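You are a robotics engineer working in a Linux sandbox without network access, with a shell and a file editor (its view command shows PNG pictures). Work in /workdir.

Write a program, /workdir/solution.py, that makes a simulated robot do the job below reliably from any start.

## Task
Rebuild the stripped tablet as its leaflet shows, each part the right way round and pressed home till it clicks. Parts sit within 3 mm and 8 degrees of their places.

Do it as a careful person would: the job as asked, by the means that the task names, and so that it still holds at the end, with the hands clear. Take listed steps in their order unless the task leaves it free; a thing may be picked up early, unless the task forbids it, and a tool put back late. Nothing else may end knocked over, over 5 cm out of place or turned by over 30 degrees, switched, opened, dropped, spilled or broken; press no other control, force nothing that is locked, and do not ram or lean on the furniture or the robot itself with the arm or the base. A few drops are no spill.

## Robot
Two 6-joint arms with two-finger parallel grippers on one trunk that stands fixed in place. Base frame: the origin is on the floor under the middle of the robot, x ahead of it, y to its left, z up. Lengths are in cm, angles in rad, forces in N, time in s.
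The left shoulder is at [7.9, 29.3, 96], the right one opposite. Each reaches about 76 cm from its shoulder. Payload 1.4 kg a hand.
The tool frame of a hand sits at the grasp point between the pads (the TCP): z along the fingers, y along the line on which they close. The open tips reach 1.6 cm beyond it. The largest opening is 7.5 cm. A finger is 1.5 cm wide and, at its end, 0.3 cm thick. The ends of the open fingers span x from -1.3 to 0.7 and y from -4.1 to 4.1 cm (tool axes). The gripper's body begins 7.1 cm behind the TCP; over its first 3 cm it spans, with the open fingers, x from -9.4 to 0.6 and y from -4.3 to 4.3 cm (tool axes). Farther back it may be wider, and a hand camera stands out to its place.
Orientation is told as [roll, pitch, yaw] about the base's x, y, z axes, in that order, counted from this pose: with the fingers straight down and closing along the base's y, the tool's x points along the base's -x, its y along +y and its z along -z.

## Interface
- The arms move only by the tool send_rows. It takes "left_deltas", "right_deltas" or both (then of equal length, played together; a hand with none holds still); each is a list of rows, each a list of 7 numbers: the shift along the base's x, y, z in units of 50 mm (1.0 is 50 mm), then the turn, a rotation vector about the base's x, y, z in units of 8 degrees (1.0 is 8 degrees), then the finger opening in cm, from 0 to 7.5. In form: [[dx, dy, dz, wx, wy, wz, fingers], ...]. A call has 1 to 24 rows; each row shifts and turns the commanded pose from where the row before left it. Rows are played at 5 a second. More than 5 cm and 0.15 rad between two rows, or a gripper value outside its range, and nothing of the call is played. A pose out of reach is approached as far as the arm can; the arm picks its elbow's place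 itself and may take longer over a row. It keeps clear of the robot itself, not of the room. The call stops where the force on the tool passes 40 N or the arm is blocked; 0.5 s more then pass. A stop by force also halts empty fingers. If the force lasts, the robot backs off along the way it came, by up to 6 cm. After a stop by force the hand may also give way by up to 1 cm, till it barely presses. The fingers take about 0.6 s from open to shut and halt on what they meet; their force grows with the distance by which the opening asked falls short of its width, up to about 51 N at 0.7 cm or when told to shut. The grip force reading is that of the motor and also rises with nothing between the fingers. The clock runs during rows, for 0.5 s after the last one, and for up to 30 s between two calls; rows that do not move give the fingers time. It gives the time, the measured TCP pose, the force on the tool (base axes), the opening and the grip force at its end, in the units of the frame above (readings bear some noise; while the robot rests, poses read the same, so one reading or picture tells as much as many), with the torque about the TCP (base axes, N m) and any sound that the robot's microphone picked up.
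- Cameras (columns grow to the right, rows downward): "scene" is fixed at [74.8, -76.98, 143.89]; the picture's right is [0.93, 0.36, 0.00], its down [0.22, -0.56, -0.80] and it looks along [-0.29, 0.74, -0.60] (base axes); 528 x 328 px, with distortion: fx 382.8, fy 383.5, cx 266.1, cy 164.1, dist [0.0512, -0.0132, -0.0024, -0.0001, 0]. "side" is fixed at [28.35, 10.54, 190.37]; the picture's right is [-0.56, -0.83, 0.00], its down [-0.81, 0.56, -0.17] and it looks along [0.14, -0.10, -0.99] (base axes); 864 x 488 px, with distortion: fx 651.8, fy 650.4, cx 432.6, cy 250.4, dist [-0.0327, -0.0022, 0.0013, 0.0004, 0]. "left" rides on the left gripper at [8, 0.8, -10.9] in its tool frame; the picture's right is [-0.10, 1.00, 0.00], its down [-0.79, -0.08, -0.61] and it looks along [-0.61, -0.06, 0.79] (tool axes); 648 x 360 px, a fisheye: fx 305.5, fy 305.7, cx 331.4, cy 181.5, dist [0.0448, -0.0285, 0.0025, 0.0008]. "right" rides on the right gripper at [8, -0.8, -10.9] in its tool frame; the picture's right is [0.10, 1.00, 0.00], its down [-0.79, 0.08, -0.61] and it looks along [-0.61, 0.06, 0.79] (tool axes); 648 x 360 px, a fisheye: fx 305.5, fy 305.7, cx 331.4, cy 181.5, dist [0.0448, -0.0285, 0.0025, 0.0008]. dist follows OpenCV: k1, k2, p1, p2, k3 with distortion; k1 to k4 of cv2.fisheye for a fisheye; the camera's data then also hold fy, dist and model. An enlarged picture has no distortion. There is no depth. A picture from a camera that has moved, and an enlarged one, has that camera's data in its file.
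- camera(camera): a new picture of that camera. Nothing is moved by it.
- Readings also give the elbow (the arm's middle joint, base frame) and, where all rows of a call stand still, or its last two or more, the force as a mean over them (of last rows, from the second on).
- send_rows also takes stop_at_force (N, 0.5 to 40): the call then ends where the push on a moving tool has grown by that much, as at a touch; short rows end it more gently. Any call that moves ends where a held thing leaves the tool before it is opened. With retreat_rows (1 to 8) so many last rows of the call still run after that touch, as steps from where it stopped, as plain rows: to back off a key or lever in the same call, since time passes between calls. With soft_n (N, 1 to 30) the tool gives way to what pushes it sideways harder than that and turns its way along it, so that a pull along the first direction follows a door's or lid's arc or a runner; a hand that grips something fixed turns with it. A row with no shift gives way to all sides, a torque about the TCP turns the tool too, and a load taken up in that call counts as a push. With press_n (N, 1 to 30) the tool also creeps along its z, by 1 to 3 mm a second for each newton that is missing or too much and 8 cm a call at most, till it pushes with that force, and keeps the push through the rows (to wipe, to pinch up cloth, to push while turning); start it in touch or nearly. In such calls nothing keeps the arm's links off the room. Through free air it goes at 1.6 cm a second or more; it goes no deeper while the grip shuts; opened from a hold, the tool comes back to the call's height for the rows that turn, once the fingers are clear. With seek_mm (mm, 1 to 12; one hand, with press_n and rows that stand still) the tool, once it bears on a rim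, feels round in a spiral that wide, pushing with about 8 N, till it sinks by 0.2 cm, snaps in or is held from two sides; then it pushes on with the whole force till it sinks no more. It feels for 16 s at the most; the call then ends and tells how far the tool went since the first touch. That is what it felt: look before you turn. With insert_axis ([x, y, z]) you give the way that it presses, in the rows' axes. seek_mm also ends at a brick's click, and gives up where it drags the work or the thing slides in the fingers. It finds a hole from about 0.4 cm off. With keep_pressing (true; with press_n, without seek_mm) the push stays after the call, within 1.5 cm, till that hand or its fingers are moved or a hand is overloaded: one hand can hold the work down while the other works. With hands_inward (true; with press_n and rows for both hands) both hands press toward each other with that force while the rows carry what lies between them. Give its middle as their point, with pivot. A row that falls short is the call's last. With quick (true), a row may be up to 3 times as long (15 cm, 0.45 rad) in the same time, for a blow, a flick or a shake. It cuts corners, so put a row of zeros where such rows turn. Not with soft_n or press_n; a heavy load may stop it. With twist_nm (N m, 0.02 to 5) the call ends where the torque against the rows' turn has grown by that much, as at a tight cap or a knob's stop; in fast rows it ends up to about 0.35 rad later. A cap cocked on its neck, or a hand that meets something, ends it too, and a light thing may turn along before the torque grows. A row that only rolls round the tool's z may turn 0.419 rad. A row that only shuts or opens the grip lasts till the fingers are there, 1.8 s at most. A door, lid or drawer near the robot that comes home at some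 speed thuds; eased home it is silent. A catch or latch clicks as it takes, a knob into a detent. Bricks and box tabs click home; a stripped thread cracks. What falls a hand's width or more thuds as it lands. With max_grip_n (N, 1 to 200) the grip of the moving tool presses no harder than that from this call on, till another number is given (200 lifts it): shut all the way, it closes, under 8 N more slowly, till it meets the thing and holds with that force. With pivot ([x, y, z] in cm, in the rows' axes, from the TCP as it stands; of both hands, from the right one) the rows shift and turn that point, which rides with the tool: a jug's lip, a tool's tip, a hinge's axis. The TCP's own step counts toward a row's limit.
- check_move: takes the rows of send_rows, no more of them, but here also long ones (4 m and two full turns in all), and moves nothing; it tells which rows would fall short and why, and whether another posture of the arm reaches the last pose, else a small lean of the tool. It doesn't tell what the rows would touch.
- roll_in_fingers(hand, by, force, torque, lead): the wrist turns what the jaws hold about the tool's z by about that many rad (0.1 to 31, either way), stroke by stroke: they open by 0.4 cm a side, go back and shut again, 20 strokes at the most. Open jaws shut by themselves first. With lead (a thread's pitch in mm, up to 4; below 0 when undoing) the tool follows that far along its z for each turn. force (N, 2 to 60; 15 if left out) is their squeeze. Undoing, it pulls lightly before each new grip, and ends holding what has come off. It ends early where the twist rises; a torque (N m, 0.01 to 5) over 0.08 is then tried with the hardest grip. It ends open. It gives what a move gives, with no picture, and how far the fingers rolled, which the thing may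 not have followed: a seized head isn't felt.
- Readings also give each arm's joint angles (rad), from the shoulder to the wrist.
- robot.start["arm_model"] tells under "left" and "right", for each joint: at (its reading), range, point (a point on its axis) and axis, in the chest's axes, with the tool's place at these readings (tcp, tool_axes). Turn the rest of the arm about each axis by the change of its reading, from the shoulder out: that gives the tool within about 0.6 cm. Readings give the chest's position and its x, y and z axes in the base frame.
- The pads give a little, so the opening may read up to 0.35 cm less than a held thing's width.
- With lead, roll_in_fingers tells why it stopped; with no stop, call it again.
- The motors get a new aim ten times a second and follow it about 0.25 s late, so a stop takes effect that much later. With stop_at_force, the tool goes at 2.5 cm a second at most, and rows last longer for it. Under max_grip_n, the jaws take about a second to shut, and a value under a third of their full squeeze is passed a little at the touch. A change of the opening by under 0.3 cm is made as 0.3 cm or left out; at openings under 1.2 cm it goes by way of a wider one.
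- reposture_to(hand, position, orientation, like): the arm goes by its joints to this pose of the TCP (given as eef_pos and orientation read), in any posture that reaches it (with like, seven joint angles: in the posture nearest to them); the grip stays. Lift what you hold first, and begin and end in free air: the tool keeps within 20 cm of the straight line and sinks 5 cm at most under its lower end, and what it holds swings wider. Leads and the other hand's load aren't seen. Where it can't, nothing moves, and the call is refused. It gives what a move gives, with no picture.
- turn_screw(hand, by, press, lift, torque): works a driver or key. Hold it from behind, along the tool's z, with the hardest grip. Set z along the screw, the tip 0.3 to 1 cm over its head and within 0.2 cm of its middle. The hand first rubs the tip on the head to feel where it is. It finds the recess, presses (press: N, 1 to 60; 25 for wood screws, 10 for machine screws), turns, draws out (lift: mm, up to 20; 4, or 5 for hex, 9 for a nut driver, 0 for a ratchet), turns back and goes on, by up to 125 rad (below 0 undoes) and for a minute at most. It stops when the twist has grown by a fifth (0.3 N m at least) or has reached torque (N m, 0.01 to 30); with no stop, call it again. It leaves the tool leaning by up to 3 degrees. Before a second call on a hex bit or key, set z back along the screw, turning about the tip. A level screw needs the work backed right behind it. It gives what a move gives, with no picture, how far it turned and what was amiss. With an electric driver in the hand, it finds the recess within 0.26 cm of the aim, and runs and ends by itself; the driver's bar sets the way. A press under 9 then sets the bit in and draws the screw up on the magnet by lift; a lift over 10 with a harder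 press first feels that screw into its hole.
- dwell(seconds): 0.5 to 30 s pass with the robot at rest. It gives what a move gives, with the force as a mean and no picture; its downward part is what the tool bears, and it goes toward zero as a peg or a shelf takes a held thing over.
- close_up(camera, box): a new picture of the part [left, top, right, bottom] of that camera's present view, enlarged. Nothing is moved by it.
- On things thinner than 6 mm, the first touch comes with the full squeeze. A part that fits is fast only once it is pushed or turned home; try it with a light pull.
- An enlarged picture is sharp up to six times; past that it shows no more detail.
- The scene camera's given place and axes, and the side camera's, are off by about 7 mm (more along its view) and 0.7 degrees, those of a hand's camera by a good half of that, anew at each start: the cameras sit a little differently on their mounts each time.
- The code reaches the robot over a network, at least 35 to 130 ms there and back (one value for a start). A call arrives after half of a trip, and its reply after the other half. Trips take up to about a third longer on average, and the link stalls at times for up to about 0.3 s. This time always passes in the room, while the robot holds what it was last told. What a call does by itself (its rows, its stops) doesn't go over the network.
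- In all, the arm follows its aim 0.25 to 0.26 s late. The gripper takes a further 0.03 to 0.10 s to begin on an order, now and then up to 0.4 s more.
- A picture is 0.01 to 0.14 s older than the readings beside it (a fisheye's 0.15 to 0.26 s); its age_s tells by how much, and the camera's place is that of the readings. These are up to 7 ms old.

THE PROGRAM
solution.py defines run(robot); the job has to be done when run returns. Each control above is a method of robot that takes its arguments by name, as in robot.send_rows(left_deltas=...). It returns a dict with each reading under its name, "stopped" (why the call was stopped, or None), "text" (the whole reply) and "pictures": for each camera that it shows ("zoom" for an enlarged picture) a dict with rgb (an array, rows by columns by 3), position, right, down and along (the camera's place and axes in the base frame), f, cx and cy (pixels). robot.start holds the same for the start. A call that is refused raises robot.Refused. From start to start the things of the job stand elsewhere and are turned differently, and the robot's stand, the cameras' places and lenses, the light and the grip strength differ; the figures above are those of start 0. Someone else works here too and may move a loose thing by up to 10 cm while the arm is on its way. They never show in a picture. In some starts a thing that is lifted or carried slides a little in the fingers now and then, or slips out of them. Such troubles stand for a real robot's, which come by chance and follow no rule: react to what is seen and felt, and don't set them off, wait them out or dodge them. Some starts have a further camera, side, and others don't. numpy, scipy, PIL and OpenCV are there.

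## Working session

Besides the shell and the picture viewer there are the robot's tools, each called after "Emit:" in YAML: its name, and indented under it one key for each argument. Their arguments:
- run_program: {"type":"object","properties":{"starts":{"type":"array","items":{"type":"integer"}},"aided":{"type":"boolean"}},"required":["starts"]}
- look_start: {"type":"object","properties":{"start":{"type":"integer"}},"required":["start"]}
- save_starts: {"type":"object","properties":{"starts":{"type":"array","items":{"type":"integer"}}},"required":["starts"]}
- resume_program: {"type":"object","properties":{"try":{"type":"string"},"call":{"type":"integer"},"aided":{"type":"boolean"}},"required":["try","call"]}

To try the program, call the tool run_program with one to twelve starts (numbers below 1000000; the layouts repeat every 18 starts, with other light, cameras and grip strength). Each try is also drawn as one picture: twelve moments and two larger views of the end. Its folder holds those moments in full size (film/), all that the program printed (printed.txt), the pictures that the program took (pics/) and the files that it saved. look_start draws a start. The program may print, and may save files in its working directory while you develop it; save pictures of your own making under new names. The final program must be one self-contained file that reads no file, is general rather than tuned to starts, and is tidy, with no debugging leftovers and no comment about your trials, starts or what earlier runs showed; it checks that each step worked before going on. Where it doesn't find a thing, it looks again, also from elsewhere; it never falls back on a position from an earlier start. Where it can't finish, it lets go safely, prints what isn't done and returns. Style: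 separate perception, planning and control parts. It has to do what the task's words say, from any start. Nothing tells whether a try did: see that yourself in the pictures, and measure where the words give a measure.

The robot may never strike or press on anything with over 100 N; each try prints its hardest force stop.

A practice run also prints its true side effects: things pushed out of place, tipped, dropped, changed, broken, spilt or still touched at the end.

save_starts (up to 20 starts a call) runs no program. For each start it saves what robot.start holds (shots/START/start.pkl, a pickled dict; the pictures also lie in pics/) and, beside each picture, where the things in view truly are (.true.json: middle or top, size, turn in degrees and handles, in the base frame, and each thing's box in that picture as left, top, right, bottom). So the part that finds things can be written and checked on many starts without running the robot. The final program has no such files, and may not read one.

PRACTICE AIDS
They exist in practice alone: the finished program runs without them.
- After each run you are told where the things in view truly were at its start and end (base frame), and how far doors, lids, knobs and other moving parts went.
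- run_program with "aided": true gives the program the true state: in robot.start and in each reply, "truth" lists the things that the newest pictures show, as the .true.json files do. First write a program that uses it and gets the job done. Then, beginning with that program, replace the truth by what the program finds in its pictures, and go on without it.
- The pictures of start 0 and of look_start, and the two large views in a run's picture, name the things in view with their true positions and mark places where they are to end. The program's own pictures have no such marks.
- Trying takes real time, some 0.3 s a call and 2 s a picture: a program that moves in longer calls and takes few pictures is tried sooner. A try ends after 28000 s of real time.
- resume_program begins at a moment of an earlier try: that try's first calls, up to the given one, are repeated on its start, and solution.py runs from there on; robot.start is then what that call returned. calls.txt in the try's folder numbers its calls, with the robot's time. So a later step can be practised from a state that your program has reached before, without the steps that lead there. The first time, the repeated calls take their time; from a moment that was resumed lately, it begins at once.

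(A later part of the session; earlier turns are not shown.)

View /workdir/runs/051_start172/film.png

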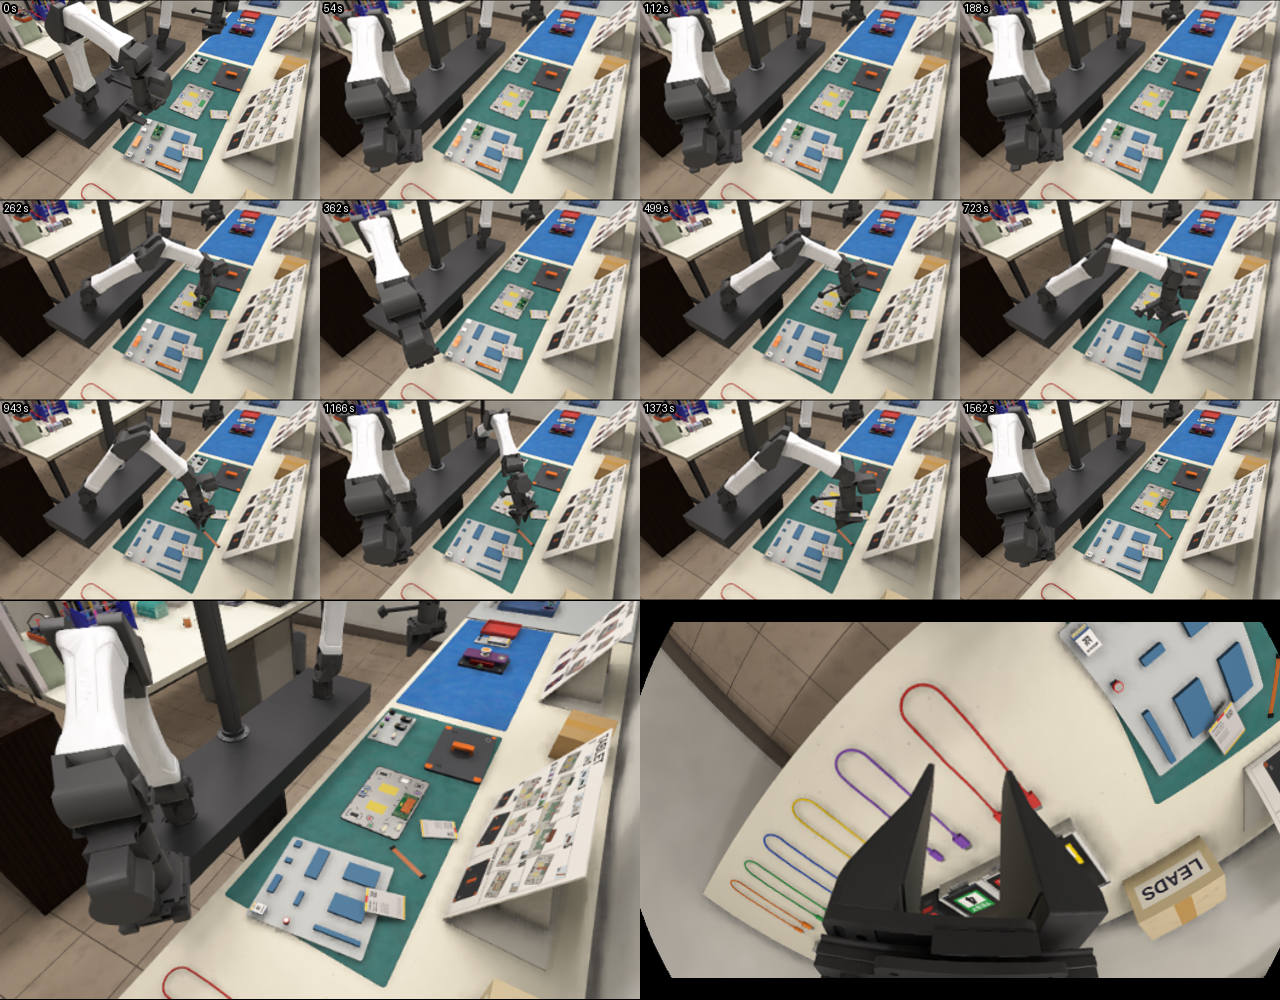

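```bash
cd /workdir; cat src/35_planner.py
```

```text
def leaning(yaw, pitch, spin=0.0):
    """The hand's axes with the fingers leaning by `pitch` towards the direction `yaw`."""
    return turn((0, 0, yaw)) @ turn((0, -pitch, 0)) @ DOWN @ turn((0, 0, spin))


def self_clearance(tool):
    """How far the hand's outline stays from the robot's shoulders and platform, less a margin."""
    x, y, z = apply(tool, OUTLINE).T
    return min(np.hypot(x - 6.7, np.abs(y) - 29.3).min() - 11, np.maximum(x - 19, z - 89.5).min())


Grip = namedtuple("Grip", "cost hand width")    # the hand's pose in the part's frame
Hold = namedtuple("Hold", "cost arm grip pose opening")     # a grip on a part at a pose
Poke = namedtuple("Poke", "cost arm hand tip")  # closed fingers; `tip` is their lowest point in the hand

OUTLINE = [(x, side * y, z) for side in (-1, 1) for x, y, z in (       # camera, body and fingers, in the tool's frame
    (8, 0, -12), (-9.4, 4.3, -7.1), (0.6, 4.3, -7.1), (-2, 4.1, 0))]
FINGER_THICKNESS = 0.35
BULK = np.array([(x, side * y, z) for side in (-1, 1) for x, y, z in (
    (0.3, 4.3, -8.7), (-9.9, 4.3, -8.7), (-9.9, 1.4, -8.7), (2, 6.5, -12), (-6, 6.5, -12),
    (11.3, 2.5, -10.2), (11.3, 0.5, -10.2))])
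BLADE = np.array([(x, 0, -depth) for depth in (0, 0.4, 1.0, 2.5)
                  for x in np.linspace(0, -FINGER_END - 1.02 * depth, 4)])


def fingertips(hand, opening):
    """Points along the ends of both fingers."""
    return apply(hand, np.vstack([BLADE[:4] + (0, side * (opening / 2 + 0.2), 0) for side in (-1, 1)]))


def grips(kind):
    """Every way of taking a part from above, the handiest first."""
    handling = HANDLING[kind]
    size = handling.size or MODELS[kind].size[:2]
    found = []
    for quarter, degrees in itertools.product(range(4), (0, 10, 20, 28, 34, 38, -10, -20, -30)):
        length, width = size[quarter % 2], size[1 - quarter % 2]
        if width > OPEN - 1:
            continue
        pitch, yaw = np.radians(degrees), quarter * np.pi / 2
        back = np.interp(degrees, (-30, -20, 0, 10, 20, 35), (0.9, 0.85, 0.5, 0.4, 0.25, 0.08))
        height = handling.tips + FINGER_END * max(0, -np.sin(pitch))
        for offset in (length / 2 - 1) * np.array((0, -0.5, 0.5, -1, 1) if length > 3.4 else (0,)):
            cost = np.interp(degrees, (-30, -10, 0, 10, 20, 28, 38), (4.0, 1.0, 0.1, 0, 0.4, 1.5, 6.0))
            cost += 0.35 * abs(offset) + 0.5 * (width > length + 1) + 3 * (1 - quarter % 2 == handling.cramped)
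            hand = pose(turn((0, 0, yaw)) @ (offset - back, 0, height), leaning(yaw, pitch))
            found.append(Grip(cost, hand, width))
    return sorted(found, key=lambda grip: grip.cost)


class Planner:
    """Chooses hands, grips and resting places by what they cost in reach and room."""

    HANDOVER = 4.0      # the cost of laying a part down on the way

    def __init__(self, scene, arms):
        self.scene, self.arms = scene, arms
        self.berth = None       # where the shell is to lie while it is worked on
        self.snags = []         # arms and hand poses with which the present step has gone wrong

    def stretch(self, point, arms=None):
        """How far a point is from the nearer shoulder, as seen from above."""
        return min(np.linalg.norm(point[:2] - arm.chain.points[0, :2]) for arm in arms or self.arms)

    def choose_berth(self):
        """Have the shell drawn nearer if its far seats are at the end of the arms' reach."""
        excess = self.stretch(apply(self.scene.mat, (0, 6, 0))) - 52
        self.berth = self.scene.mat @ flat(0, -min(excess, 9.0) if excess > 2 else 0)

    def on_berth(self, model, T):
        """Whether a model at a pose lies in the shell's way to its berth."""
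        corners = apply(inv(self.berth) @ T, model.corners)[:, :2]
        return ((corners.min(0) < (12.8, 8)) & (corners.max(0) > (-12.8, -9))).all()

    def stance(self, arm, hand, anchor, skip=(), care=1.2):
        """What it costs an arm to hold its hand at a pose; None if it can't.
        `care` weighs the sway of an arm that is nearly stretched."""
        if arm.chain.inverse(hand @ inv(HAND))[1] < -3:
            return None
        tool = arm.belief.tool(hand, anchor, 1)
        q, room = arm.chain.inverse(tool)
        clearance = self_clearance(tool)
        if room < 0.55 or arm.chain.inverse(lifted(tool, 5))[1] < 0.3 or clearance < 0:
            return None
        bulk = apply(hand, BULK)
        if (bulk[:, 2] - self.scene.ground(bulk, skip)).min() < 0.35:
            return None
        snags = sum(other is arm and apart(T, hand) < 2.5 and angle_between(T, hand) < 0.3 for other, T in self.snags)
        return (care * max(0, 2.5 - room) + 4 * max(0, 1.5 - room) + 2 * max(0, abs(q[4] - np.pi / 2) - 0.6)
                + 0.15 * abs(q[5]) + 0.5 * max(0, 2.5 - clearance) + 1.5 * snags)

    def finger_room(self, thing, hand, width, floor):
        """How far each finger can stand off a part before it meets something that rises above its floor."""
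        offsets = np.arange(0.06, 1.7, 0.12)
        points = np.array([BLADE + (0, side * (width / 2 + offset), 0) for offset in offsets for side in (-1, 1)])
        points = apply(hand, points.reshape(-1, 3))
        ground = self.scene.ground(points, [thing])
        depth = np.where(ground > floor + 0.03, ground - points[:, 2], 0).reshape(len(offsets), -1).max(1)
        return np.r_[offsets[depth > 0.1], 1.8][0] - 0.06 - FINGER_THICKNESS

    def hold(self, arm, thing, grip, T, anchor, picking):
        """The hold of a grip on a thing at the pose T; None if the arm can't get there."""
        cost = self.stance(arm, T @ grip.hand, anchor, [thing], 1.2 if picking else 2.4)
        if cost is None:
            return None
        floor = T[2, 3] if tilt_of(T) < 0.6 else apply(T, thing.model.skin)[:, 2].min()
        room = self.finger_room(thing, T @ grip.hand, grip.width, floor + 0.1 * (picking and not thing.firm))
        gap = np.clip(room - 0.2, 0.3, 1.0) if picking else np.clip(room - 0.1, 0.25, 0.5)
        cost += 2 * max(0, (0.9 if picking else 0.6) - room) + 25 * max(0, (0.35 if picking else 0.2) - room)
        cost += 15 * picking * max(0, abs(T[2, :3] @ grip.hand[:3, 1]) - 0.25)      # one finger far below the other
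        return Hold(cost, arm, grip, T, min(OPEN, grip.width + 2 * gap))

    def holds(self, thing, T, anchor, picking, arms=None):
        options = itertools.product(arms or self.arms, grips(thing.kind))
        return [h for h in (self.hold(arm, thing, grip, T, anchor, picking) for arm, grip in options) if h]

    def landing(self, thing, start, goal, anchor):
        """The best hold with which a grip ends at the goal. A part that is out of
        level reach is put down on its near edge and let fall flat."""
        options = []
        for roll in (0, 0.05, 0.1, 0.15, 0.2, 0.25, 0.3, 0.36):
            drop = start.grip.width * np.sin(roll)
            for side in (-1, 1) if roll else (1,):
                across = unit(start.grip.hand[:3, 1] * (1, 1, 0)) * side
                edge = pose(-across * start.grip.width / 2)
                T = goal @ edge @ pose(rot=turn(np.cross(across, (0, 0, roll)))) @ inv(edge)
                end = self.hold(start.arm, thing, start.grip, T, anchor, False)
                if end:
                    options.append(end._replace(cost=end.cost + 6 * drop + 12 * roll))
            if options and (not roll or len(options) > 2) or thing.kind != "main board":
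                break
        return min(options, key=lambda h: h.cost, default=None)

    def resting_places(self, thing, off_shell, margin=0.7, enough=10):
        """Level, free places to lay a thing down for a while, with their anchors: round the
        shell and, if those are not enough, all over the mat and on the broad pedestals."""
        shell, model, places = self.scene.bases["shell"], thing.model, []
        if thing.kind == "cover":
            for name, yaw in itertools.product(TRAYS, np.radians(np.arange(0, 360, 30))):
                tray = self.scene.bases[name]
                T = tray.pose @ flat(0, 0, 0, yaw)
                places.append((levelled(T, self.scene.under(model, T, [thing]).max() - 0.7), tray.anchor))
            return places
        near = [(x, y) for x in range(-24, 25, 4) for y in (-12.5, 12.5)]
        near += [(x, y) for x in (-21, -17, 17, 21) for y in (-8, -4, 0, 4)]
        near += [] if off_shell else [(x, -1.2) for x in (-4, 0, 4)]
        anywhere = list(itertools.product(range(-39, 40, 3), range(-15, 22, 3)))
        pending = apart(shell.pose, self.berth) > 2.5 and not any(t.fixed for t in self.scene.things)
        for spots, on_mat in ((near, off_shell), (anywhere, True)):
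            for (x, y), yaw in itertools.product(spots, np.radians(np.arange(0, 360, 45))):
                T = (self.berth if pending and off_shell else shell.pose) @ flat(x, y, 0, yaw)
                heights = self.scene.under(model, T, [thing], margin)
                if np.ptp(heights) > 0.05 or heights.min() < MAT_TOP - 0.05:
                    continue
                if not on_mat or heights.max() <= MAT_TOP and not (pending and self.on_berth(model, T)):
                    places.append((levelled(T, heights.max()), self.scene.nearest_anchor(T)))
            if len(places) > enough:
                return places
        tray = self.scene.bases["large tray"]
        for (kind, x, y), yaw in itertools.product(TRAYS["large tray"], np.radians(np.arange(0, 360, 45))):
            T = tray.pose @ flat(x, y, PEDESTAL - 0.05, yaw)
            if kind in ("main board", "battery") and self.scene.under(model, T, [thing], margin).max() < T[2, 3] + 0.02:
                places.append((T, tray.anchor))
        return places

    def route(self, thing, goal, starts, aside=False):
        """The next leg of a thing's way to the goal as (one of the holds to start with, hold at
        its end, the end's anchor, whether that is the goal); None if no hand can take it."""
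        shell = self.scene.bases["shell"].anchor
        starts = sorted((s._replace(cost=s.cost + s.grip.cost) for s in starts), key=lambda h: h.cost)
        best, bound = None, np.inf
        for start in () if aside else starts:
            end = self.landing(thing, start, goal, shell) if start.cost < bound else None
            if end and start.cost + end.cost < bound:
                best, bound = (start, end, shell, True), start.cost + end.cost
        if not starts or bound < starts[0].cost + self.HANDOVER:
            return best
        lasts = [self.landing(thing, Hold(0, arm, grip, None, None), goal, shell)
                 for arm, grip in itertools.product(self.arms, grips(thing.kind))]
        lasts = sorted((h._replace(cost=h.cost + h.grip.cost) for h in lasts if h), key=lambda h: h.cost)
        for enough in (10, np.inf):
            for T, anchor in self.resting_places(thing, aside or thing.kind == "battery", enough=enough):
                if not thing.holder and apart(T, thing.pose) < 3 and abs(wrap(yaw_of(T) - yaw_of(thing.pose))) < 0.4:
                    continue
                onward = self.cheapest(thing, lasts, T, anchor, True, 20)
                rest = onward[0] if onward else 25 + 4 * abs(wrap(yaw_of(T) - yaw_of(goal))) + 0.2 * T[0, 3]
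                rest += self.HANDOVER + 0.03 * apart(T, goal)
                first = self.cheapest(thing, starts, T, anchor, False, bound - rest)
                if first:
                    best, bound = (*first[1:], anchor, False), first[0] + rest
            if bound < starts[0].cost + 4 * self.HANDOVER:
                break
        return best

    def cheapest(self, thing, holds, T, anchor, picking, bound):
        """Of holds sorted by cost, the one whose grip also does best at T, as (cost, it, its hold at T)."""
        best = None
        for hold in holds:
            if hold.cost >= bound:
                break
            other = self.hold(hold.arm, thing, hold.grip, T, anchor, picking)
            if other and hold.cost + other.cost < bound:
                bound = hold.cost + other.cost
                best = bound, hold, other
        return best

    def rescues(self, thing):
        """Every hold on a toppled part that closes along one of its level edges."""
        T, model, holds = thing.pose, thing.model, []
        if thing.kind == "motor":
            T = T @ flat(0, 0, 0, np.arctan2(T[2, 1], T[2, 0]))
        floor = apply(T, model.skin)[:, 2].min()
        for k, side, degrees, arm in itertools.product((0, 1), (-1, 1), (-26, -13, 0, 13, 26, 33, 38), self.arms):
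            across, along = side * T[:3, k], T[:3, 1 - k]
            if abs(across[2]) > 0.55 or model.size[k] > OPEN - 1:
                continue
            down = unit(np.cross(across, np.cross(across, (0, 0, 1))))
            R = np.c_[np.cross(across, down), across, down] @ turn((0, -np.radians(degrees), 0))
            tip = np.average(BLADE[:4], 0, np.exp(-BLADE[:4] @ R[2] / 0.1))
            for offset in (0, -1, 1)[:3 if model.size[1 - k] > 2.5 else 1]:
                spot = apply(T, model.middle) + along * offset * min(3.5, 0.8 * model.size[1 - k] / 2 - 0.4)
                spot[2] = max(spot[2] - 0.35, floor + 0.5 * abs(across[2]) * model.size[k])
                hand = inv(thing.pose) @ pose(spot - R @ tip, R)
                grip = Grip(4 * abs(across[2]) + (degrees / 45) ** 2, hand, model.size[k])
                holds.append(self.hold(arm, thing, grip, thing.pose, thing.anchor, True))
        return [hold._replace(cost=hold.cost + hold.grip.cost) for hold in holds if hold]

    def releases(self, thing, start, turning):
        """The leans at which a held part, if let go, falls the right way up or at least onto its
        side, or else stays as it lay, as (cost, lean, the hand's height over the ground)."""
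        model, part = thing.model, inv(start.grip.hand)
        across = np.argmax(np.abs(start.grip.hand[:2, 1]))
        tipping = np.arctan2(model.size[2], model.size[1 - across])     # on its side, it stands a lean of this much
        for pitch in np.radians(np.arange(-84, 85, 4)):
            R = pose(rot=leaning(0, pitch))
            lowest = apply(R @ part, model.skin)[:, 2].min()
            height = max(-lowest, 0.1 - apply(R, BLADE)[:, 2].min(), 1.2 - apply(R, BULK)[:, 2].min())
            tilt, fall = tilt_of(R @ part), height + lowest
            if not turning:
                yield 8 * abs(tilt - tilt_of(thing.pose)) + 8 * fall, pitch, height
            elif tilt < np.pi / 2 - tipping - 0.25:
                yield 1.5 * tilt + 2 * fall + 0.1 * height, pitch, height
            elif abs(tilt - np.pi / 2) < tipping - 0.1 and tilt_of(thing.pose) > 2.2:
                yield 7 + 8 * fall, pitch, height

    def righting(self, thing, turning):
        """How to turn a toppled part back, or without turning to lay it where that is easier, as (hold
        on it, the hand's pose to let it go at, anchor); None if there is no way."""
        plans = sorted(((start.cost + cost, start, pitch, height) for start in self.rescues(thing)
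                        for cost, pitch, height in self.releases(thing, start, turning)), key=lambda plan: plan[0])
        places = [(T, anchor) for T, anchor in self.resting_places(thing, True, 2.0)]
        places = list({tuple(T[:2, 3].round()): (T, anchor) for T, anchor in places}.values())
        best, bound = None, np.inf
        for cost, start, pitch, height in plans[:80]:
            for (T, anchor), yaw in itertools.product(places, np.radians(np.arange(0, 360, 30))):
                stretch = np.linalg.norm(T[:2, 3] - start.arm.chain.points[0, :2])
                total = cost + 0.03 * apart(T, thing.pose) + 0.15 * max(0, abs(stretch - 40) - 7)
                hands = [pose(T[:3, 3] + (0, 0, height), leaning(yaw, pitch))]
                hands += [] if turning else [pose(T[:3, 3] + (0, 0, 0.1), leaning(yaw, np.radians(38)))]
                for hand in hands:
                    stance = self.stance(start.arm, hand, anchor, [thing]) if total < bound - 0.3 else None
                    total += np.inf if stance is None else stance
                if total < bound:
                    best, bound = (start, hands[0], anchor), total
        return best

    def poke(self, thing, point, force, prefer=None, shift=(0, 0, 0)):
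        """The best way to put closed fingers on a point of a thing, push down and then
        move by a shift; None if there is none."""
        options = []
        for arm, degrees, swing, spin in itertools.product(
                self.arms, (-40, -28, -15, 0, 10, 20, 28, 34, 40, 46, 52, 58, 62), (0, -0.4, 0.4),
                np.radians(np.arange(-90, 91, 30))):
            outward = point - arm.chain.points[0]
            R = leaning(np.arctan2(outward[1], outward[0]) + swing, np.radians(degrees), spin)
            ends = np.array([(x, y, 0) for x in (0, -FINGER_END) for y in (-0.33, 0.33)])
            tip = np.average(ends, 0, np.exp(-ends @ R[2] / 0.05))
            hand = pose(point - R @ tip, R)
            cost = (degrees / 20) ** 2 + 2 * (degrees < 0) + abs(swing) + 0.4 * abs(spin)
            cost += 0.04 * np.hypot(*outward[:2])
            options.append(Poke(cost + 1.5 * (arm is not prefer), arm, hand, tip))
        best = None
        for option in sorted(options, key=lambda o: o.cost):
            if best and option.cost >= best.cost:
                break
            cost = self.stance(option.arm, option.hand, thing.anchor)
            if cost is None or any(shift) and self.stance(option.arm, pose(shift) @ option.hand, thing.anchor) is None:
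                continue
            chain = option.arm.chain
            q = chain.inverse(option.arm.belief.tool(option.hand, thing.anchor, 1))[0]
            aim = chain.forward(q - force * chain.lever(q, point)[2] / STIFFNESS)
            blade = apply(option.hand, np.vstack([BLADE + (0, y, 0) for y in (-0.5, 0.5)]))
            cost += option.cost + 10 * max(0, (self.scene.ground(blade, [thing]) - blade[:, 2]).max() + 0.05)
            cost += max(0, -self_clearance(aim)) + 5 * max(0, -chain.inverse(aim)[1])
            if best is None or cost < best.cost:
                best = option._replace(cost=cost)
        return best

    def haul(self, thing, arms=None):
        """The slide over free ground after which a thing is easiest to take, as (cost, shift)."""
        model, options = thing.model, [(np.inf, None)]
        floor = self.scene.under(model, thing.pose, [thing]).max()
        homeward = np.sign(self.berth[0, 3] - thing.pose[0, 3])
        nearest = min(self.berth[0, 3] - 4, thing.pose[0, 3] - 0.6)
        for angle in np.radians(np.arange(0, 360, 20)):
            for distance in np.arange(1.5, 16, 1.5):
                shift = distance * np.array([np.cos(angle), np.sin(angle), 0])
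                T = pose(shift) @ thing.pose
                heights = self.scene.under(model, T, [thing], 0.2 * min(distance - 1.5, 2))
                brink = heights.min() < min(floor, MAT_TOP) - 0.05 and shift[0] * homeward < 1
                if heights.max() > floor + 0.05 or brink or T[0, 3] < nearest:
                    break
                T = levelled(T, np.percentile(heights, 72))
                starts = self.holds(thing, T, thing.anchor, True, arms) if distance > 2 else []
                remote = 12 + 0.5 * abs(self.stretch(T[:3, 3], arms) - 44)
                cost = min((h.cost + h.grip.cost for h in starts), default=remote)
                fall = max(0, apply(thing.pose, model.skin)[:, 2].min() - T[2, 3])
                options.append((cost + 0.25 * distance + (2 if model.radius > 4 else 15) * fall, shift))
        return min(options, key=lambda option: option[0])

    def post(self, eye, other):
        """A hand pose beside the shell, clear of the other arm, from which it sees in under the cover."""
        shell, side, options = self.scene.bases["shell"], np.sign(eye.chain.points[0, 1]), []
        tool, joints, _ = other.chain.frames(other.q)
        taken = np.vstack([apply(tool @ HAND, BULK), np.linspace(joints[2], joints[3], 6), joints[4:]])
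        for swing, degrees, distance in itertools.product((0.55, 0.3, 0, -0.3), (26, 18, 32), (36, 42, 48)):
            R = leaning(yaw_of(shell.pose) + (swing if side > 0 else np.pi - swing), np.radians(degrees))
            hand = pose(apply(shell.pose, (-4 * side, 0, 0)) - R @ (eye.mount[:3, 3] + distance * SIGHT_LINE), R)
            cost = self.stance(eye, hand, shell.anchor)
            if cost is not None:
                outline = np.vstack([apply(hand, BULK), fingertips(hand, OPEN)])
                cost += max(0, 9 - np.linalg.norm(outline[:, None] - taken, axis=2).min())
                options.append((cost - 2 * abs(swing) + abs(degrees - 26) / 8 + distance / 6, hand))
        if not options:
            raise Setback("nowhere to look from")
        return min(options, key=lambda option: option[0])[1]

    def vantage(self, point, anchor, distance, arms=None, normal=(0, 0, 0)):
        """An arm and a hand pose from which a point shows in the middle of the close view,
        and a face with the given normal shows broadly."""
        best = None
        for arm, degrees, yaw, extra in itertools.product(
                arms or self.arms, (0, -12, 12, 24, 33), np.radians(np.arange(-120, 121, 20)), (0, 6, 12, 18, 26, 36)):
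            R = leaning(yaw, np.radians(degrees))
            cost = (degrees / 14) ** 2 + extra / 5 - 14 * abs(R @ SIGHT_LINE @ normal)
            cost += 0.02 * np.linalg.norm(point[:2] - arm.chain.points[0, :2]) + 0.5 * arm.parked
            if best and cost >= best[0]:
                continue
            hand = pose(point - R @ (arm.mount[:3, 3] + (distance + extra) * SIGHT_LINE), R)
            stance = self.stance(arm, hand, anchor)
            if stance is not None and (best is None or cost + stance < best[0]):
                best = cost + stance, arm, hand
        return best and best[1:]
```

```bash
cd /workdir; sed -n 1,119p src/25_scene.py; sed -n 260,330p src/25_scene.py; cat show.py
```

```text
def spread(model):
    """The search's pixels per cm and step of yaw that suit a model's size."""
    density = np.clip(12 / np.sqrt(model.radius), 2.0, 12.0)
    return density, 2.2 / (model.radius * density)


def misfit(model, A, B):
    """How far a model's corners lie from each other at two poses, along B's x or y at the most."""
    return np.abs(apply(inv(B) @ A, model.corners) - model.corners)[:, :2].max()


def alike(kind, T, reference):
    """Of the poses in which a part looks as at T, the one that is turned least from a reference."""
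    period = SYMMETRY.get(kind, 2 * np.pi)
    return T @ flat(0, 0, 0, period * np.round(yaw_of(inv(T) @ reference) / period))


def distinct(found, spacing):
    """The poses of some (score, pose) pairs, the best first, but for those next to a better one."""
    poses = []
    for _, T in sorted(found, key=lambda item: -item[0]):
        poses += [T] if all(apart(T, U) > spacing for U in poses) else []
    return poses


def telling(picture, kind):
    """What a part is fitted to. The heat sink's fins would match one another, so only its outline counts."""
    return picture.stencil(COPPER) if kind == "heat sink" else picture


def attitudes(kind):
    """The ways, other than level and upright, in which a part may come to lie, as turns about its middle."""
    model, turns = MODELS[kind], [(0, np.pi, 0)]
    for angle in np.arange(0, SYMMETRY.get(kind, 2 * np.pi) - 0.001, np.pi / 2):
        axis = np.array([np.cos(angle), np.sin(angle), 0])
        narrow = np.abs(axis[1::-1]) @ model.size[:2] < 3.7
        turns += [axis * np.radians(degrees) for degrees in ((45, 90, 140) if narrow else (12,))]
    return [pose(rot=turn(spin)) @ pose(-model.middle) for spin in turns]


class Thing:
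    """A model at a pose in an anchor's frame; while a hand holds it, in that hand's frame."""

    def __init__(self, kind, anchor, local=np.eye(4), firm=True):
        self.kind, self.model = kind, MODELS[kind]
        self.anchor, self.local, self.holder = anchor, local, None
        self.grasped = None     # its pose in the hand when it was taken, or after it last slid
        self.width = None       # the fingers' opening when it was taken
        self.firm = firm        # it lies level at a known height
        self.fixed = False      # it has clicked home
        self.lost = False       # it has to be looked for, starting where it was
        self.doubts = 0         # how many pictures running have shown it the other way round
        self.shifts = 0         # how often it has been moved to make it easier to take
        self.haunts = []        # the poses at which it has been missed since it was last held

    @property
    def pose(self):
        return (self.holder.hand(self.anchor) if self.holder else self.anchor.pose) @ self.local

    @property
    def riding(self):
        """Whether it lies firmly on the shell or the tray that carries its anchor."""
        return self.firm and not self.holder and self.local[2, 3] > -0.1

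    @property
    def toppled(self):
        return tilt_of(self.pose) > 0.6

    @property
    def top(self):
        return apply(self.pose, self.model.skin)[:, 2].max()

    def rest(self, anchor, T, firm):
        self.anchor, self.local, self.holder = anchor, inv(anchor.pose) @ T, None
        self.firm, self.lost = firm, False


class Scene:
    """Everything found so far, kept up to date from the hands' pictures."""

    def __init__(self):
        self.things, self.bases = [], {}
        self.mat = None         # the shell's pose as it was found

    def add(self, *arguments):
        self.things.append(Thing(*arguments))
        return self.things[-1]

    def add_base(self, name, T):
        """The shell, or a tray with the parts that belong on its pedestals."""
        self.bases[name] = self.add(name, Anchor(T))
        if name == "shell":
            self.mat = T
        for kind, x, y in TRAYS.get(name, []):
            if kind != "battery":
                self.add(kind, self.bases[name].anchor, flat(x, y, PEDESTAL))

    def move_anchor(self, anchor, T, doubt):
        """The shell or a tray has been moved with what rides on it; what lies beside it stays."""
        T = levelled(T, anchor.pose[2, 3])
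        for thing in self.things:
            if thing.anchor is anchor and not thing.riding and not thing.holder:
                thing.local = inv(T) @ thing.pose
        anchor.pose = T
        anchor.jolt(doubt)

    def first(self, kind):
        return next(thing for thing in self.things if thing.kind == kind)

    def nearest_anchor(self, T):
        def distance(base):
            return np.linalg.norm(np.maximum(np.abs((inv(base.pose) @ T)[:2, 3]) - base.model.size[:2] / 2, 0))
        return min(self.bases.values(), key=distance).anchor

    def lying(self, skip=()):
        return [t for t in self.things if not t.holder and not t.lost and t not in skip]

            T = self.settle(thing, frame @ levelled(local), camera, 0.8)
            if self.balanced(thing, T):
                options.append((0.1, attempt(inv(frame) @ T, True, 0.03, 0.006, [(0.3, 0.1)])))
        return max(options, key=lambda option: option[0] + option[1][0])[1]

    def oddity(self, picture, camera, anchor):
        """The place on the shell or a tray where a picture shows most that nothing known accounts for,
        as (how much, pose)."""
        base = next(base for base in self.bases.values() if base.anchor is anchor)
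        strange = strange_edges(picture, [(t.model, inv(camera) @ t.pose) for t in [base] + self.lying([base])])
        x, y = (np.arange(-half, half, 0.05) for half in base.model.size[:2] / 2)
        points = apply(base.pose, np.stack(np.broadcast_arrays(x[:, None], y, 0.4), -1))
        uv = picture.project(apply(inv(camera), points))
        density = cv2.GaussianBlur(sample(strange.astype(np.float32), uv) * picture.shows(uv), (0, 0), 12)
        return density.max(), pose(points.reshape(-1, 3)[density.argmax()])

    def hunt(self, picture, camera, thing, centre, reach, toppled=True):
        """Where a lost thing may be within reach of a place, the likeliest first, as (quality, pose).
        If it doesn't show level, it is looked for leaning and in the ways in which it may have toppled."""
        model, period = thing.model, SYMMETRY.get(thing.kind, 2 * np.pi)
        density, stride = spread(model)
        known = outlines(picture, [(t.model, inv(camera) @ t.pose) for t in self.lying()])
        shapes = telling(picture, thing.kind)

        def roughs(attitude, period, count):
            yaws = np.linspace(0, period, int(period / stride) + 1, endpoint=False)
            middle = np.r_[centre[:2], MAT_TOP + 0.8]
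            return [(score, T @ attitude) for score, T in
                    search(picture, camera, [(model, attitude)], middle, reach, yaws, density, count, False, known)]

        def judge(rough, tilt, flips):
            guess = inv(camera) @ self.settle(thing, rough, camera, 1.6)
            about = pose(apply(guess, model.middle), camera[:3, :3].T)
            fits = [(fit(shapes, [(model, P)], about, (1, 1, 0.2, tilt, tilt, 0.2), slack=2 / density), P)
                    for P in (inv(about) @ guess @ flat(0, 0, 0, flip) for flip in flips)]
            result, P = max(fits, key=lambda item: item[0].evidence)
            seen = result.pose @ P
            uv = picture.project(apply(seen, model.points[~model.lower])).astype(int)
            shown = picture.shows(uv)
            novelty = 1 - known[tuple(uv[shown].T[::-1])].sum() / len(uv)
            T = camera @ seen
            upside_down = facing(model, seen)[0] is not model
            quality = result.score ** (1 + upside_down) * likeness(picture, model, seen) ** 0.3
            quality *= 1 - min(0.5, 2 * clutter(picture, model, seen))
            quality *= np.prod(np.minimum(1, (result.count / 40, 0.55 + novelty, 1.5 * shown.mean())))
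            if abs(unit(seen[:3, 3]) @ seen[:3, 2]) + model.size[2] / model.size[:2].min() < 0.4:
                quality = min(quality, 0.54)    # seen edge on, it can't be told from any other line
            TRACE("hunt %s q=%.2f" % (thing.kind, quality), None, picture, [(model, seen)], [], result) if quality > 0.2 else 0  # DEV
            twin = any(apart(t.pose, T) < max(1.2, 0.6 * model.radius) and t.kind == thing.kind for t in self.lying())
            if twin or self.off_mat(T[None, :3, 3], 7) and apart(T, thing.pose) > 13:
                quality = 0.0
            weight = result.evidence ** 0.3 * (1 + 0.1 * (T[:3, 2] @ thing.pose[:3, 2] > 0.85))
            if toppled and quality > 0.4:
                weight *= 1 - min(0.25, self.unrest(thing, self.settle(thing, T, camera, 0.5)))
            return quality, weight, alike(thing.kind, T, thing.pose)

        flips = (0, np.pi)[:1 + (period > 4)]
        found = [judge(T, 0.07, flips) for _, T in roughs(pose(-model.middle), period, 8)]
        if thing.kind != "cover" and all(quality < 0.8 for quality, _, _ in found):
            others = [item for attitude in attitudes(thing.kind) if toppled or tilt_of(attitude) < 0.6
                      for item in roughs(attitude, 2 * np.pi, 3)]
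            found += [judge(T, 0.2, flips) for _, T in sorted(others, key=lambda item: -item[0])[:16 if toppled else 6]]
        found.sort(key=lambda item: -item[0] * item[1])
        return [(quality, T) for quality, _, T in found if quality > 0.4]
from vt import *
import sys
def loadtr(run,n):
    fh=open(f'{run}/tr/{n:04d}.pkl','rb'); d=pickle.load(fh); fits=[]
    while True:
        try: fits.append(pickle.load(fh))
        except EOFError: break
    T=d['told']; p=Picture(dict(rgb=cv2.imdecode(d['jpg'],1),f=d['f'][0],fy=d['f'][1],cx=d['c'][0],cy=d['c'][1],model=d['lens'],dist=d['dist'],position=T[:3,3],right=T[:3,0],down=T[:3,1],along=T[:3,2]))
    if d['mount'] is not None: hide_hand(p,d['mount'],d['width'])
    return p,d,fits
B=lambda g:[(MODELS[k],T) for k,T in g]
def draw(run,n,crop=None,up=1,plain=False):
    p,d,fits=loadtr(run,n); im=cv2.resize(p.rgb.astype(np.uint8),None,fx=up,fy=up,interpolation=cv2.INTER_CUBIC)
    for tag,g,c,s in ([] if plain else fits):
        e=find_edges(p,B(g),B(c),1,4) if g else None
        if e is None: continue
        uv=p.project(e.points); hit=((abs(e.places-(uv*e.normals).sum(1)[:,None])<1.5)&(e.strength>0)).any(1)
        for (u,v),h in zip(((uv+.5)*up-.5).round().astype(int),hit): im[v:v+2-h,u:u+2-h]=((0,255,0) if tag=='sight' else (0,255,255)) if h else (255,0,255)
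    if crop: im=im[crop[1]*up:crop[3]*up,crop[0]*up:crop[2]*up].copy()
    cv2.putText(im,f'#{n}',(3,14),0,.5,(255,255,0)); return im
if __name__=='__main__':
    run='runs/'+sys.argv[1]; mode=sys.argv[2]
    crop,up,cols,w={'f':(None,1,3,500),'F':(None,1,3,None),'c':((214,310,454,550),2,4,None),'m':((164,260,504,600),1,5,None)}[mode[0]]
    ims=[draw(run,int(n),crop,up,mode.endswith('p')) for n in sys.argv[3:]]
    mont(ims,min(cols,len(ims)),'v/a.png',w)
```

```bash
cd /workdir; cat src/40_arm.py; cat hk_drop.py; sed -n '370,380p;518,524p' runs/051_start172/calls.txt | cut -c1-200
```

```text
# ============================================================================
# Control
# ============================================================================

PLAY = np.array([0.010, 0.028, 0.015, 0.019, 0.019, 0.014])     # how far a sliding joint trails its aim
BACKLASH = np.array([0.0027, 0, 0, 0, 0, 0])                    # how far a link may stay behind its motor
SHOULDER = np.eye(6)[1]                                         # the joint that raises and lowers the arm
CLOSE_VIEW = [200, 10, 460, 200]                                # the fingertips and what lies round them


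class Ear:
    """What the microphone has told since a part was taken in hand."""

    def __init__(self):
        self.forget()

    def forget(self):
        self.clicks = 0
        self.latched = False    # the part has clicked and not popped loose since
        self.strays = 0         # pops that must have come from other parts

    def listen(self, reply):
        for line in re.findall(r"^heard.*", reply.get("text", ""), re.MULTILINE):
            for sound in re.findall(r"snap|click|pop", line):
                self.clicks += sound != "pop"
                self.strays += sound == "pop" and not self.latched
                self.latched = sound != "pop"
            LOG("   HEARD", line)  # DEV


class Arm:
    """One arm, steered joint by joint so that each joint's friction can be made up for."""

    def __init__(self, robot, side, ear):
        self.robot, self.side, self.ear = robot, side, ear
        self.chain = Chain(robot.start, side)
        self.belief = Belief(self.chain)
        self.q = None
        self.read(robot.start)
        self.command, self.aim, self.opening = self.tool, self.q, OPEN
        self.told_mount = inv(self.tool) @ Picture(robot.start["pictures"][side]).told
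        self.mount = inv(HAND) @ self.told_mount
        self.play = np.array([PLAY, PLAY])      # going up, going down
        self.parked = self.relaxed = False

    # -- readings

    def read(self, reply):
        """Take in the sounds, and the joint angles sharpened by the finer reading of the tool's pose."""
        self.ear.listen(reply)
        q, position, angles, self.width = (np.array(reply[f"{self.side}_{name}"], float)
                                           for name in ("joint angles", "eef_pos", "orientation", "width"))
        q, R = q[JOINTS], Rotation.from_euler("xyz", angles).as_matrix() @ DOWN
        now, scale = self.chain.forward(q), np.repeat([0.1, 1.0], 3)
        error = np.r_[position - now[:3, 3], rotvec(R @ now[:3, :3].T)] * scale
        J = self.chain.jacobian(q) * scale[:, None]
        self.update(q + np.linalg.solve(J.T @ J + np.eye(6), J.T @ error))

    def update(self, q):
        self.q = q if self.q is None else np.clip(self.q, q - BACKLASH, q + BACKLASH)
        self.tool = self.chain.forward(self.q)

    def hand(self, anchor):
        return self.belief.hand(self.q, anchor)

    def camera(self, anchor):
        return self.hand(anchor) @ self.mount

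    def picture(self, view=CLOSE_VIEW):
        reply = self.robot.close_up(camera=self.side, box=view)
        self.ear.listen(reply)
        picture = Picture(reply["pictures"]["zoom"])
        self.update(self.chain.solve(picture.told @ inv(self.told_mount)))
        hide_hand(picture, self.mount, self.width)
        return picture

    def lever(self, anchor, point):
        """Shift of a point (in the hand's frame) per radian of each joint."""
        wrist = apply(inv(self.chain.tool @ HAND), self.chain.wrist)
        reach = self.hand(anchor)[:3, :3] @ (point - wrist)
        return self.chain.lever(self.q, apply(self.tool @ HAND, wrist) + reach)

    # -- raw motion

    def play_rows(self, rows, **options):
        """Returns what cut the rows short, if anything did."""
        try:
            reply = self.robot.send_rows(**{f"{self.side}_deltas": rows}, **options)
        except self.robot.Refused as refusal:
            return str(refusal)
        self.read(reply)
        short = [line for line in reply["text"].splitlines() if "out of reach" in line]
        return reply["stopped"] or " ".join(short)

    def send(self, aims, **options):
        """Play joint aims, one a row."""
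        rows, stride = [], 2.95 if options.get("quick") else 0.98
        aims = self.chain.within(aims, 0.015)
        for aim in aims:
            T = self.chain.forward(aim)
            shift, spin = T[:3, 3] - self.command[:3, 3], rotvec(T[:3, :3] @ self.command[:3, :3].T)
            count = int(max(np.linalg.norm(shift) / 5, np.linalg.norm(spin) / 0.15) / stride) + 1
            rows += [(np.r_[shift / 5, np.degrees(spin) / 8] / count).tolist() + [self.opening]] * count
            self.command = T
        self.aim, self.relaxed = aims[-1], False
        before = self.q  # DEV
        for first in range(0, len(rows), 24):
            trouble = self.play_rows(rows[first:first + 24], **options)
            if trouble:
                self.recover()
                raise Setback(trouble)
        MOTION(self, before, aims)  # DEV

    def recover(self):
        """After a stop the command is lost: draw back and set it anew."""
        for _ in range(3):
            outward = (self.tool[:3, 3] - self.chain.points[0]) * (1, 1, 0)
            away = unit(unit(outward) * np.clip((38 - np.linalg.norm(outward)) / 25, -0.6, 0.6) + (0, 0, 1))
            self.play_rows([[*(0.25 * away).tolist(), 0, 0, 0, self.opening]] * 4)
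            if self.reposture(self.chain.within(self.chain.inverse(pose(away) @ self.tool)[0], 0.15)):
                return
        self.command = self.tool

    def reposture(self, q):
        """Go to joint angles in one swing; this also tells where the command stands."""
        T = self.chain.forward(q)
        angles = Rotation.from_matrix(T[:3, :3] @ DOWN).as_euler("xyz")
        try:
            reply = self.robot.reposture_to(hand=self.side, position=T[:3, 3].tolist(), orientation=angles.tolist(),
                                            like=np.insert(self.q, 2, 0).tolist())
        except self.robot.Refused:
            return False
        self.read(reply)
        self.aim, self.command, self.relaxed = q, T, False
        return not reply["stopped"]

    def synchronise(self):
        """Set the command anew: hard pushes and the other arm's stops shift it unannounced."""
        self.reposture(self.chain.within(self.rest(), 0.03))

    def fingers(self, opening, **options):
        """Open or shut the fingers, in a row of their own so that it lasts till they are there."""
        if not self.relaxed and np.abs(self.rest() - self.aim).max() > 0.003:
            self.relax()
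        self.opening = float(np.clip(opening, 0, OPEN))
        self.send([self.aim], **options)

    # -- motion that makes up for friction

    def lead(self, direction):
        """How far the aim must run ahead of joints that are to move that way, or to stay."""
        up, down = self.play
        return np.where(direction > 0, up, np.where(direction < 0, -down, (up - down) / 2))

    def rest(self):
        """The aim at which no joint is urged either way."""
        return self.q + self.lead(np.zeros(6))

    def follow(self, path, load=None):
        """Move through joint angles, one a row, and come to rest at the last.
        `load` is added to the aims; without one the move also measures the friction."""
        path = np.array([self.q, *path])
        direction, aims, run = np.zeros(6), [], np.zeros(6)
        for k in range(1, len(path)):
            ahead = path[min(k + 2, len(path) - 1)] - path[k - 1]
            turning = np.where(np.abs(ahead) > 0.003, np.sign(ahead), direction)
            run = np.where(turning == direction, run, 0) + np.abs(path[k] - path[k - 1])
            direction = turning
            aims.append(path[k] + self.lead(direction) + (0 if load is None else load))
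        self.send(aims + aims[-1:])
        if load is None:
            self.learn(direction * (run > 0.015))

    def learn(self, direction):
        """Take note of how far the joints that have just slid freely stay behind their aims."""
        lag = np.clip((self.aim - self.q) * direction, 0.2 * PLAY, 2.5 * PLAY)
        for row, way in enumerate((1, -1)):
            self.play[row] += np.where(direction == way, 0.35 * (lag - self.play[row]), 0)

    def line(self, start, end, pace):
        """Joint angles from start to end, eased, with the tool's height changing evenly
        and the hand clear of the robot."""
        A, B = self.chain.forward(start), self.chain.forward(end)
        length = max(np.linalg.norm(B[:3, 3] - A[:3, 3]) / pace, np.abs(end - start).max() / 0.11)
        path = []
        for share in np.linspace(0, 1, int(1.25 * length) + 3)[1:-1]:
            share = 0.5 * share + 0.25 * (1 - np.cos(np.pi * share))
            T = self.chain.forward(start + share * (end - start))
            T[2, 3] = A[2, 3] + share * (B[2, 3] - A[2, 3])
            T[[0, 2], 3] += max(0, -self_clearance(T))
            path.append(self.chain.inverse(T)[0])
        return path + [end]

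    def glide(self, goal, pace=1.5, load=None):
        self.follow(self.line(self.q, goal, pace), load)

    def travel(self, above, goal, pace=4.0):
        """Straight up to one posture and across to another."""
        rise = self.line(self.q, above, 2.0) if np.abs(above - self.q).max() > 0.004 else []
        self.follow(rise + self.line(above, goal, pace))

    def nudge(self, steps):
        """Turn stuck wrist joints by a few milliradians with short pulses."""
        if np.abs(steps).max() > 0.024:
            steps = steps * (np.abs(steps) > 0.008)
            return self.follow([self.q + steps / 2, self.q + steps])
        way, count = np.sign(steps) * (np.abs(steps) > 0.0008), int(np.abs(steps).max() / 0.008) + 1
        self.send([self.q + self.lead(way) + way * (0.007 + 2.8 * np.abs(steps) / count), self.rest()] * count)

    def sink(self, depth, touching=False):
        """Lower the tool (or raise it) by the shoulder alone, while friction holds the other joints.
        Unless it may be touching something, it goes on till it has got there. Returns how far it sank."""
        rate, height = -self.chain.jacobian(self.q)[2, 1], self.tool[2, 3]
        goal, way = self.q[1] + depth / rate, np.sign(depth / rate) * SHOULDER
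        for _ in range(1 if touching else 4):
            start, run = self.q + self.lead(way), (goal - self.q[1]) * SHOULDER
            start += way * max(0, way @ (self.aim - start))
            before, count = self.q, int(abs(run[1] * rate) / 0.35) + 2
            self.send([start + run * min(1, k / count) for k in range(1, count + 2)])
            if not touching and way @ (self.q - before) > 0.004:
                self.learn(way)
            if (goal - self.q[1]) * way[1] * abs(rate) < 0.12 + 0.15 * abs(depth):
                break
        self.relax()
        return height - self.tool[2, 3]

    def dwell(self, seconds):
        self.read(self.robot.dwell(seconds=seconds))

    def relax(self):
        """Take the urge off the joints, so that none slips on later."""
        self.send([self.rest()])
        self.relaxed = True

    def ramp(self, aim, count):
        self.send([self.aim + (aim - self.aim) * min(1, k / count) for k in range(1, count + 2)])
# practice harness: lets each part fall once on its way, then runs the normal recovery
num=int(os.getcwd().split('start')[-1].split('/')[0]); rng=np.random.default_rng(num)
exec(open('/workdir/hk_opts.py').read())
mode=MODE.get(num,MODE.get(None)); pending=[None]
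def true_of(thing):
    c=[t for t in robot.truth or [] if NAMES.get(t['name'],t['name']).split()[-1] in thing.kind and np.hypot(*(np.array(t['centre'][:2])-thing.pose[:2,3]))<12]
    return ' | '.join('%s %s yaw %s tilt %s'%(t['name'][-10:],t['centre'],t['yaw'],t['tilt']) for t in c)
class Dropper(Job):
    def find(self,thing):
        checkpoint(self,'lost '+thing.kind); r=Job.find(self,thing); log('   FIND',r,thing.kind,apply(thing.pose,thing.model.middle),'tilt %.0f'%np.degrees(tilt_of(thing.pose)),'TRUE',true_of(thing)); return r
    def place(self,hold,thing,anchor,allowed,watched=False):
        if pending[0]!=thing.kind or hold.arm is not thing.holder: return Job.place(self,hold,thing,anchor,allowed,watched)
        pending[0]=None; arm=hold.arm
        if mode=='natural':
            raw=Arm.play_rows
            def cut(self_,rows,**k):
                if len(rows)<7 or self_ is not arm: return raw(self_,rows,**k)
                Arm.play_rows=raw; n=int(rng.uniform(.1,.9)*len(rows))
                raw(self_,rows[:n]+[r[:6]+[min(7.5,float(arm.width)+1.5)] for r in rows[n:n+3]]); arm.opening=0.
                log('   TESTDROP',thing.kind,'from',thing.pose[:3,3]); return 'test drop'
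            Arm.play_rows=cut
            try: return Job.place(self,hold,thing,anchor,allowed,watched)
            finally: Arm.play_rows=raw
        for _ in range(300):
            s=rng.uniform(0,1); p=(1-s)*thing.pose[:3,3]+s*hold.pose[:3,3]+np.r_[rng.normal(0,2,2),0]
            p[2]=MAT_TOP+rng.uniform(5,7)+thing.model.radius*.5
            H=pose(p,leaning(rng.uniform(-2,2),np.radians(rng.choice([-55,-40,62,70]))))
            if self.planner.stance(arm,H,thing.anchor,[thing]) is not None and apply(H,BULK)[:,2].min()>MAT_TOP+1.5: break
        self.go(arm,H,thing.anchor,0.)
        log('   TESTDROP',thing.kind,'from',thing.pose[:3,3],'tilt %.0f'%np.degrees(tilt_of(thing.pose)))
        arm.fingers(arm.width+1.5); arm.fingers(0); raise Setback('test drop')
    def fit_part(self,seat):
        pending[0]=seat.kind if seat.kind!='cover' else None
        if not Job.fit_part(self,seat):
            log('   FAILED',seat.kind,self.trouble); self.finish()
            if seat.kind=='main board': return False
        return True
import __main__,sys
sys.modules['dev'].Dropper=Dropper; Dropper.__module__='dev'
job.__class__=Dropper
job.run()
370 609.0 s send_rows
371 609.8 s send_rows
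372 610.9 s reposture_to
373 612.8 s send_rows
374 612.9 s close_up
375 628.6 s reposture_to
376 630.7 s send_rows
377 630.8 s close_up
378 644.9 s reposture_to
379 649.2 s send_rows
380 649.3 s close_up
518 1040.9 s send_rows
519 1041.0 s close_up
520 1043.4 s reposture_to
521 1048.2 s send_rows
522 1049.4 s send_rows
523 1049.5 s close_up
524 1051.5 s send_rows
```

```bash
cd /workdir; grep -n "#" runs/051_start172/log.txt | awk -F: '{print $2}' | awk '$1>=376 && $1<=535' | grep -v hunt | awk '{print $1,$3,$4,$5,$6}' | tr '\n' ';' | cut -c1-2500
```

```text
377 #106 sight 0.96 375;380 #107 sight 0.89 359;380 #107 measure ribbon 0.84;380 #107 measure ribbon 0.85;380 #107 measure ribbon 0.83;383 #108 sight 0.85 180;383 #108 measure ribbon 0.84;383 #108 measure ribbon 0.81;383 #108 measure ribbon 0.84;383 #108 measure ribbon 0.95;383 #108 measure ribbon 0.93;385 #109 sight 0.82 221;385 #109 measure ribbon 0.93;385 #109 measure ribbon 0.93;387 #110 sight 0.87 208;387 #110 measure ribbon 0.93;387 #110 measure ribbon 0.96;391 #111 sight 0.80 199;391 #111 measure ribbon 0.72;391 #111 measure ribbon 0.72;391 #111 measure ribbon 0.69;399 #112 sight 0.98 520;402 #113 sight 0.98 396;408 #114 sight 0.91 408;408 #114 measure ribbon 0.91;408 #114 measure ribbon 0.91;408 #114 measure ribbon 0.90;410 #115 sight 0.89 350;410 #115 measure ribbon 0.90;410 #115 measure ribbon 0.90;410 #115 measure ribbon 0.87;413 #116 sight 0.87 293;413 #116 measure ribbon 0.85;413 #116 measure ribbon 0.84;415 #117 sight 0.88 318;415 #117 measure ribbon 0.86;415 #117 measure ribbon 0.86;415 #117 measure ribbon 0.86;417 #118 sight 0.88 348;417 #118 measure ribbon 0.86;417 #118 measure ribbon 0.86;417 #118 measure ribbon 0.84;421 #119 sight 0.87 292;421 #119 measure ribbon 0.85;421 #119 measure ribbon 0.85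;421 #119 measure ribbon 0.83;434 #120 sight 0.91 317;434 #120 measure ribbon 0.87;434 #120 measure ribbon 0.88;436 #121 sight 0.86 273;436 #121 measure ribbon 0.86;436 #121 measure ribbon 0.86;436 #121 measure ribbon 0.87;438 #122 sight 0.84 243;438 #122 measure ribbon 0.85;438 #122 measure ribbon 0.85;438 #122 measure ribbon 0.86;441 #123 sight 0.85 241;441 #123 measure ribbon 0.84;441 #123 measure ribbon 0.84;441 #123 measure ribbon 0.85;444 #124 sight 0.83 215;444 #124 measure ribbon 0.89;444 #124 measure ribbon 0.88;444 #124 measure ribbon 0.85;454 #125 sight 0.90 387;454 #125 measure ribbon 0.86;454 #125 measure ribbon 0.86;454 #125 measure ribbon 0.84;461 #126 sight 0.97 556;464 #127 sight 0.97 382;470 #128 sight 0.85 214;470 #128 measure ribbon 0.89;470 #128 measure ribbon 0.89;470 #128 measure ribbon 0.89;470 #128 measure ribbon 0.97;470 #128 measure ribbon 0.95;476 #129 sight 0.89 331;476 #129 measure ribbon 0.06;476 #129 measure ribbon 0.39;476 #129 measure ribbon 0.05;476 #129 measure ribbon 0.92;476 #129 measure ribbon 0.92;479 #130 sight 0.92 180;479 #130 measure ribbon 0.02;479 #130 measure ribbon 0.32;479 #130 measure ribbon 0.32;479 #130 measure ribbon 0.98;479 #130 measure ribbon 0.99;482 #131 sight 0.87 59;482 #131 measure ribb
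```

```bash
cd /workdir; python show.py 051_start172 fp 106 109 114 124 127 137 140 141 143
```

```text
(no output)
```

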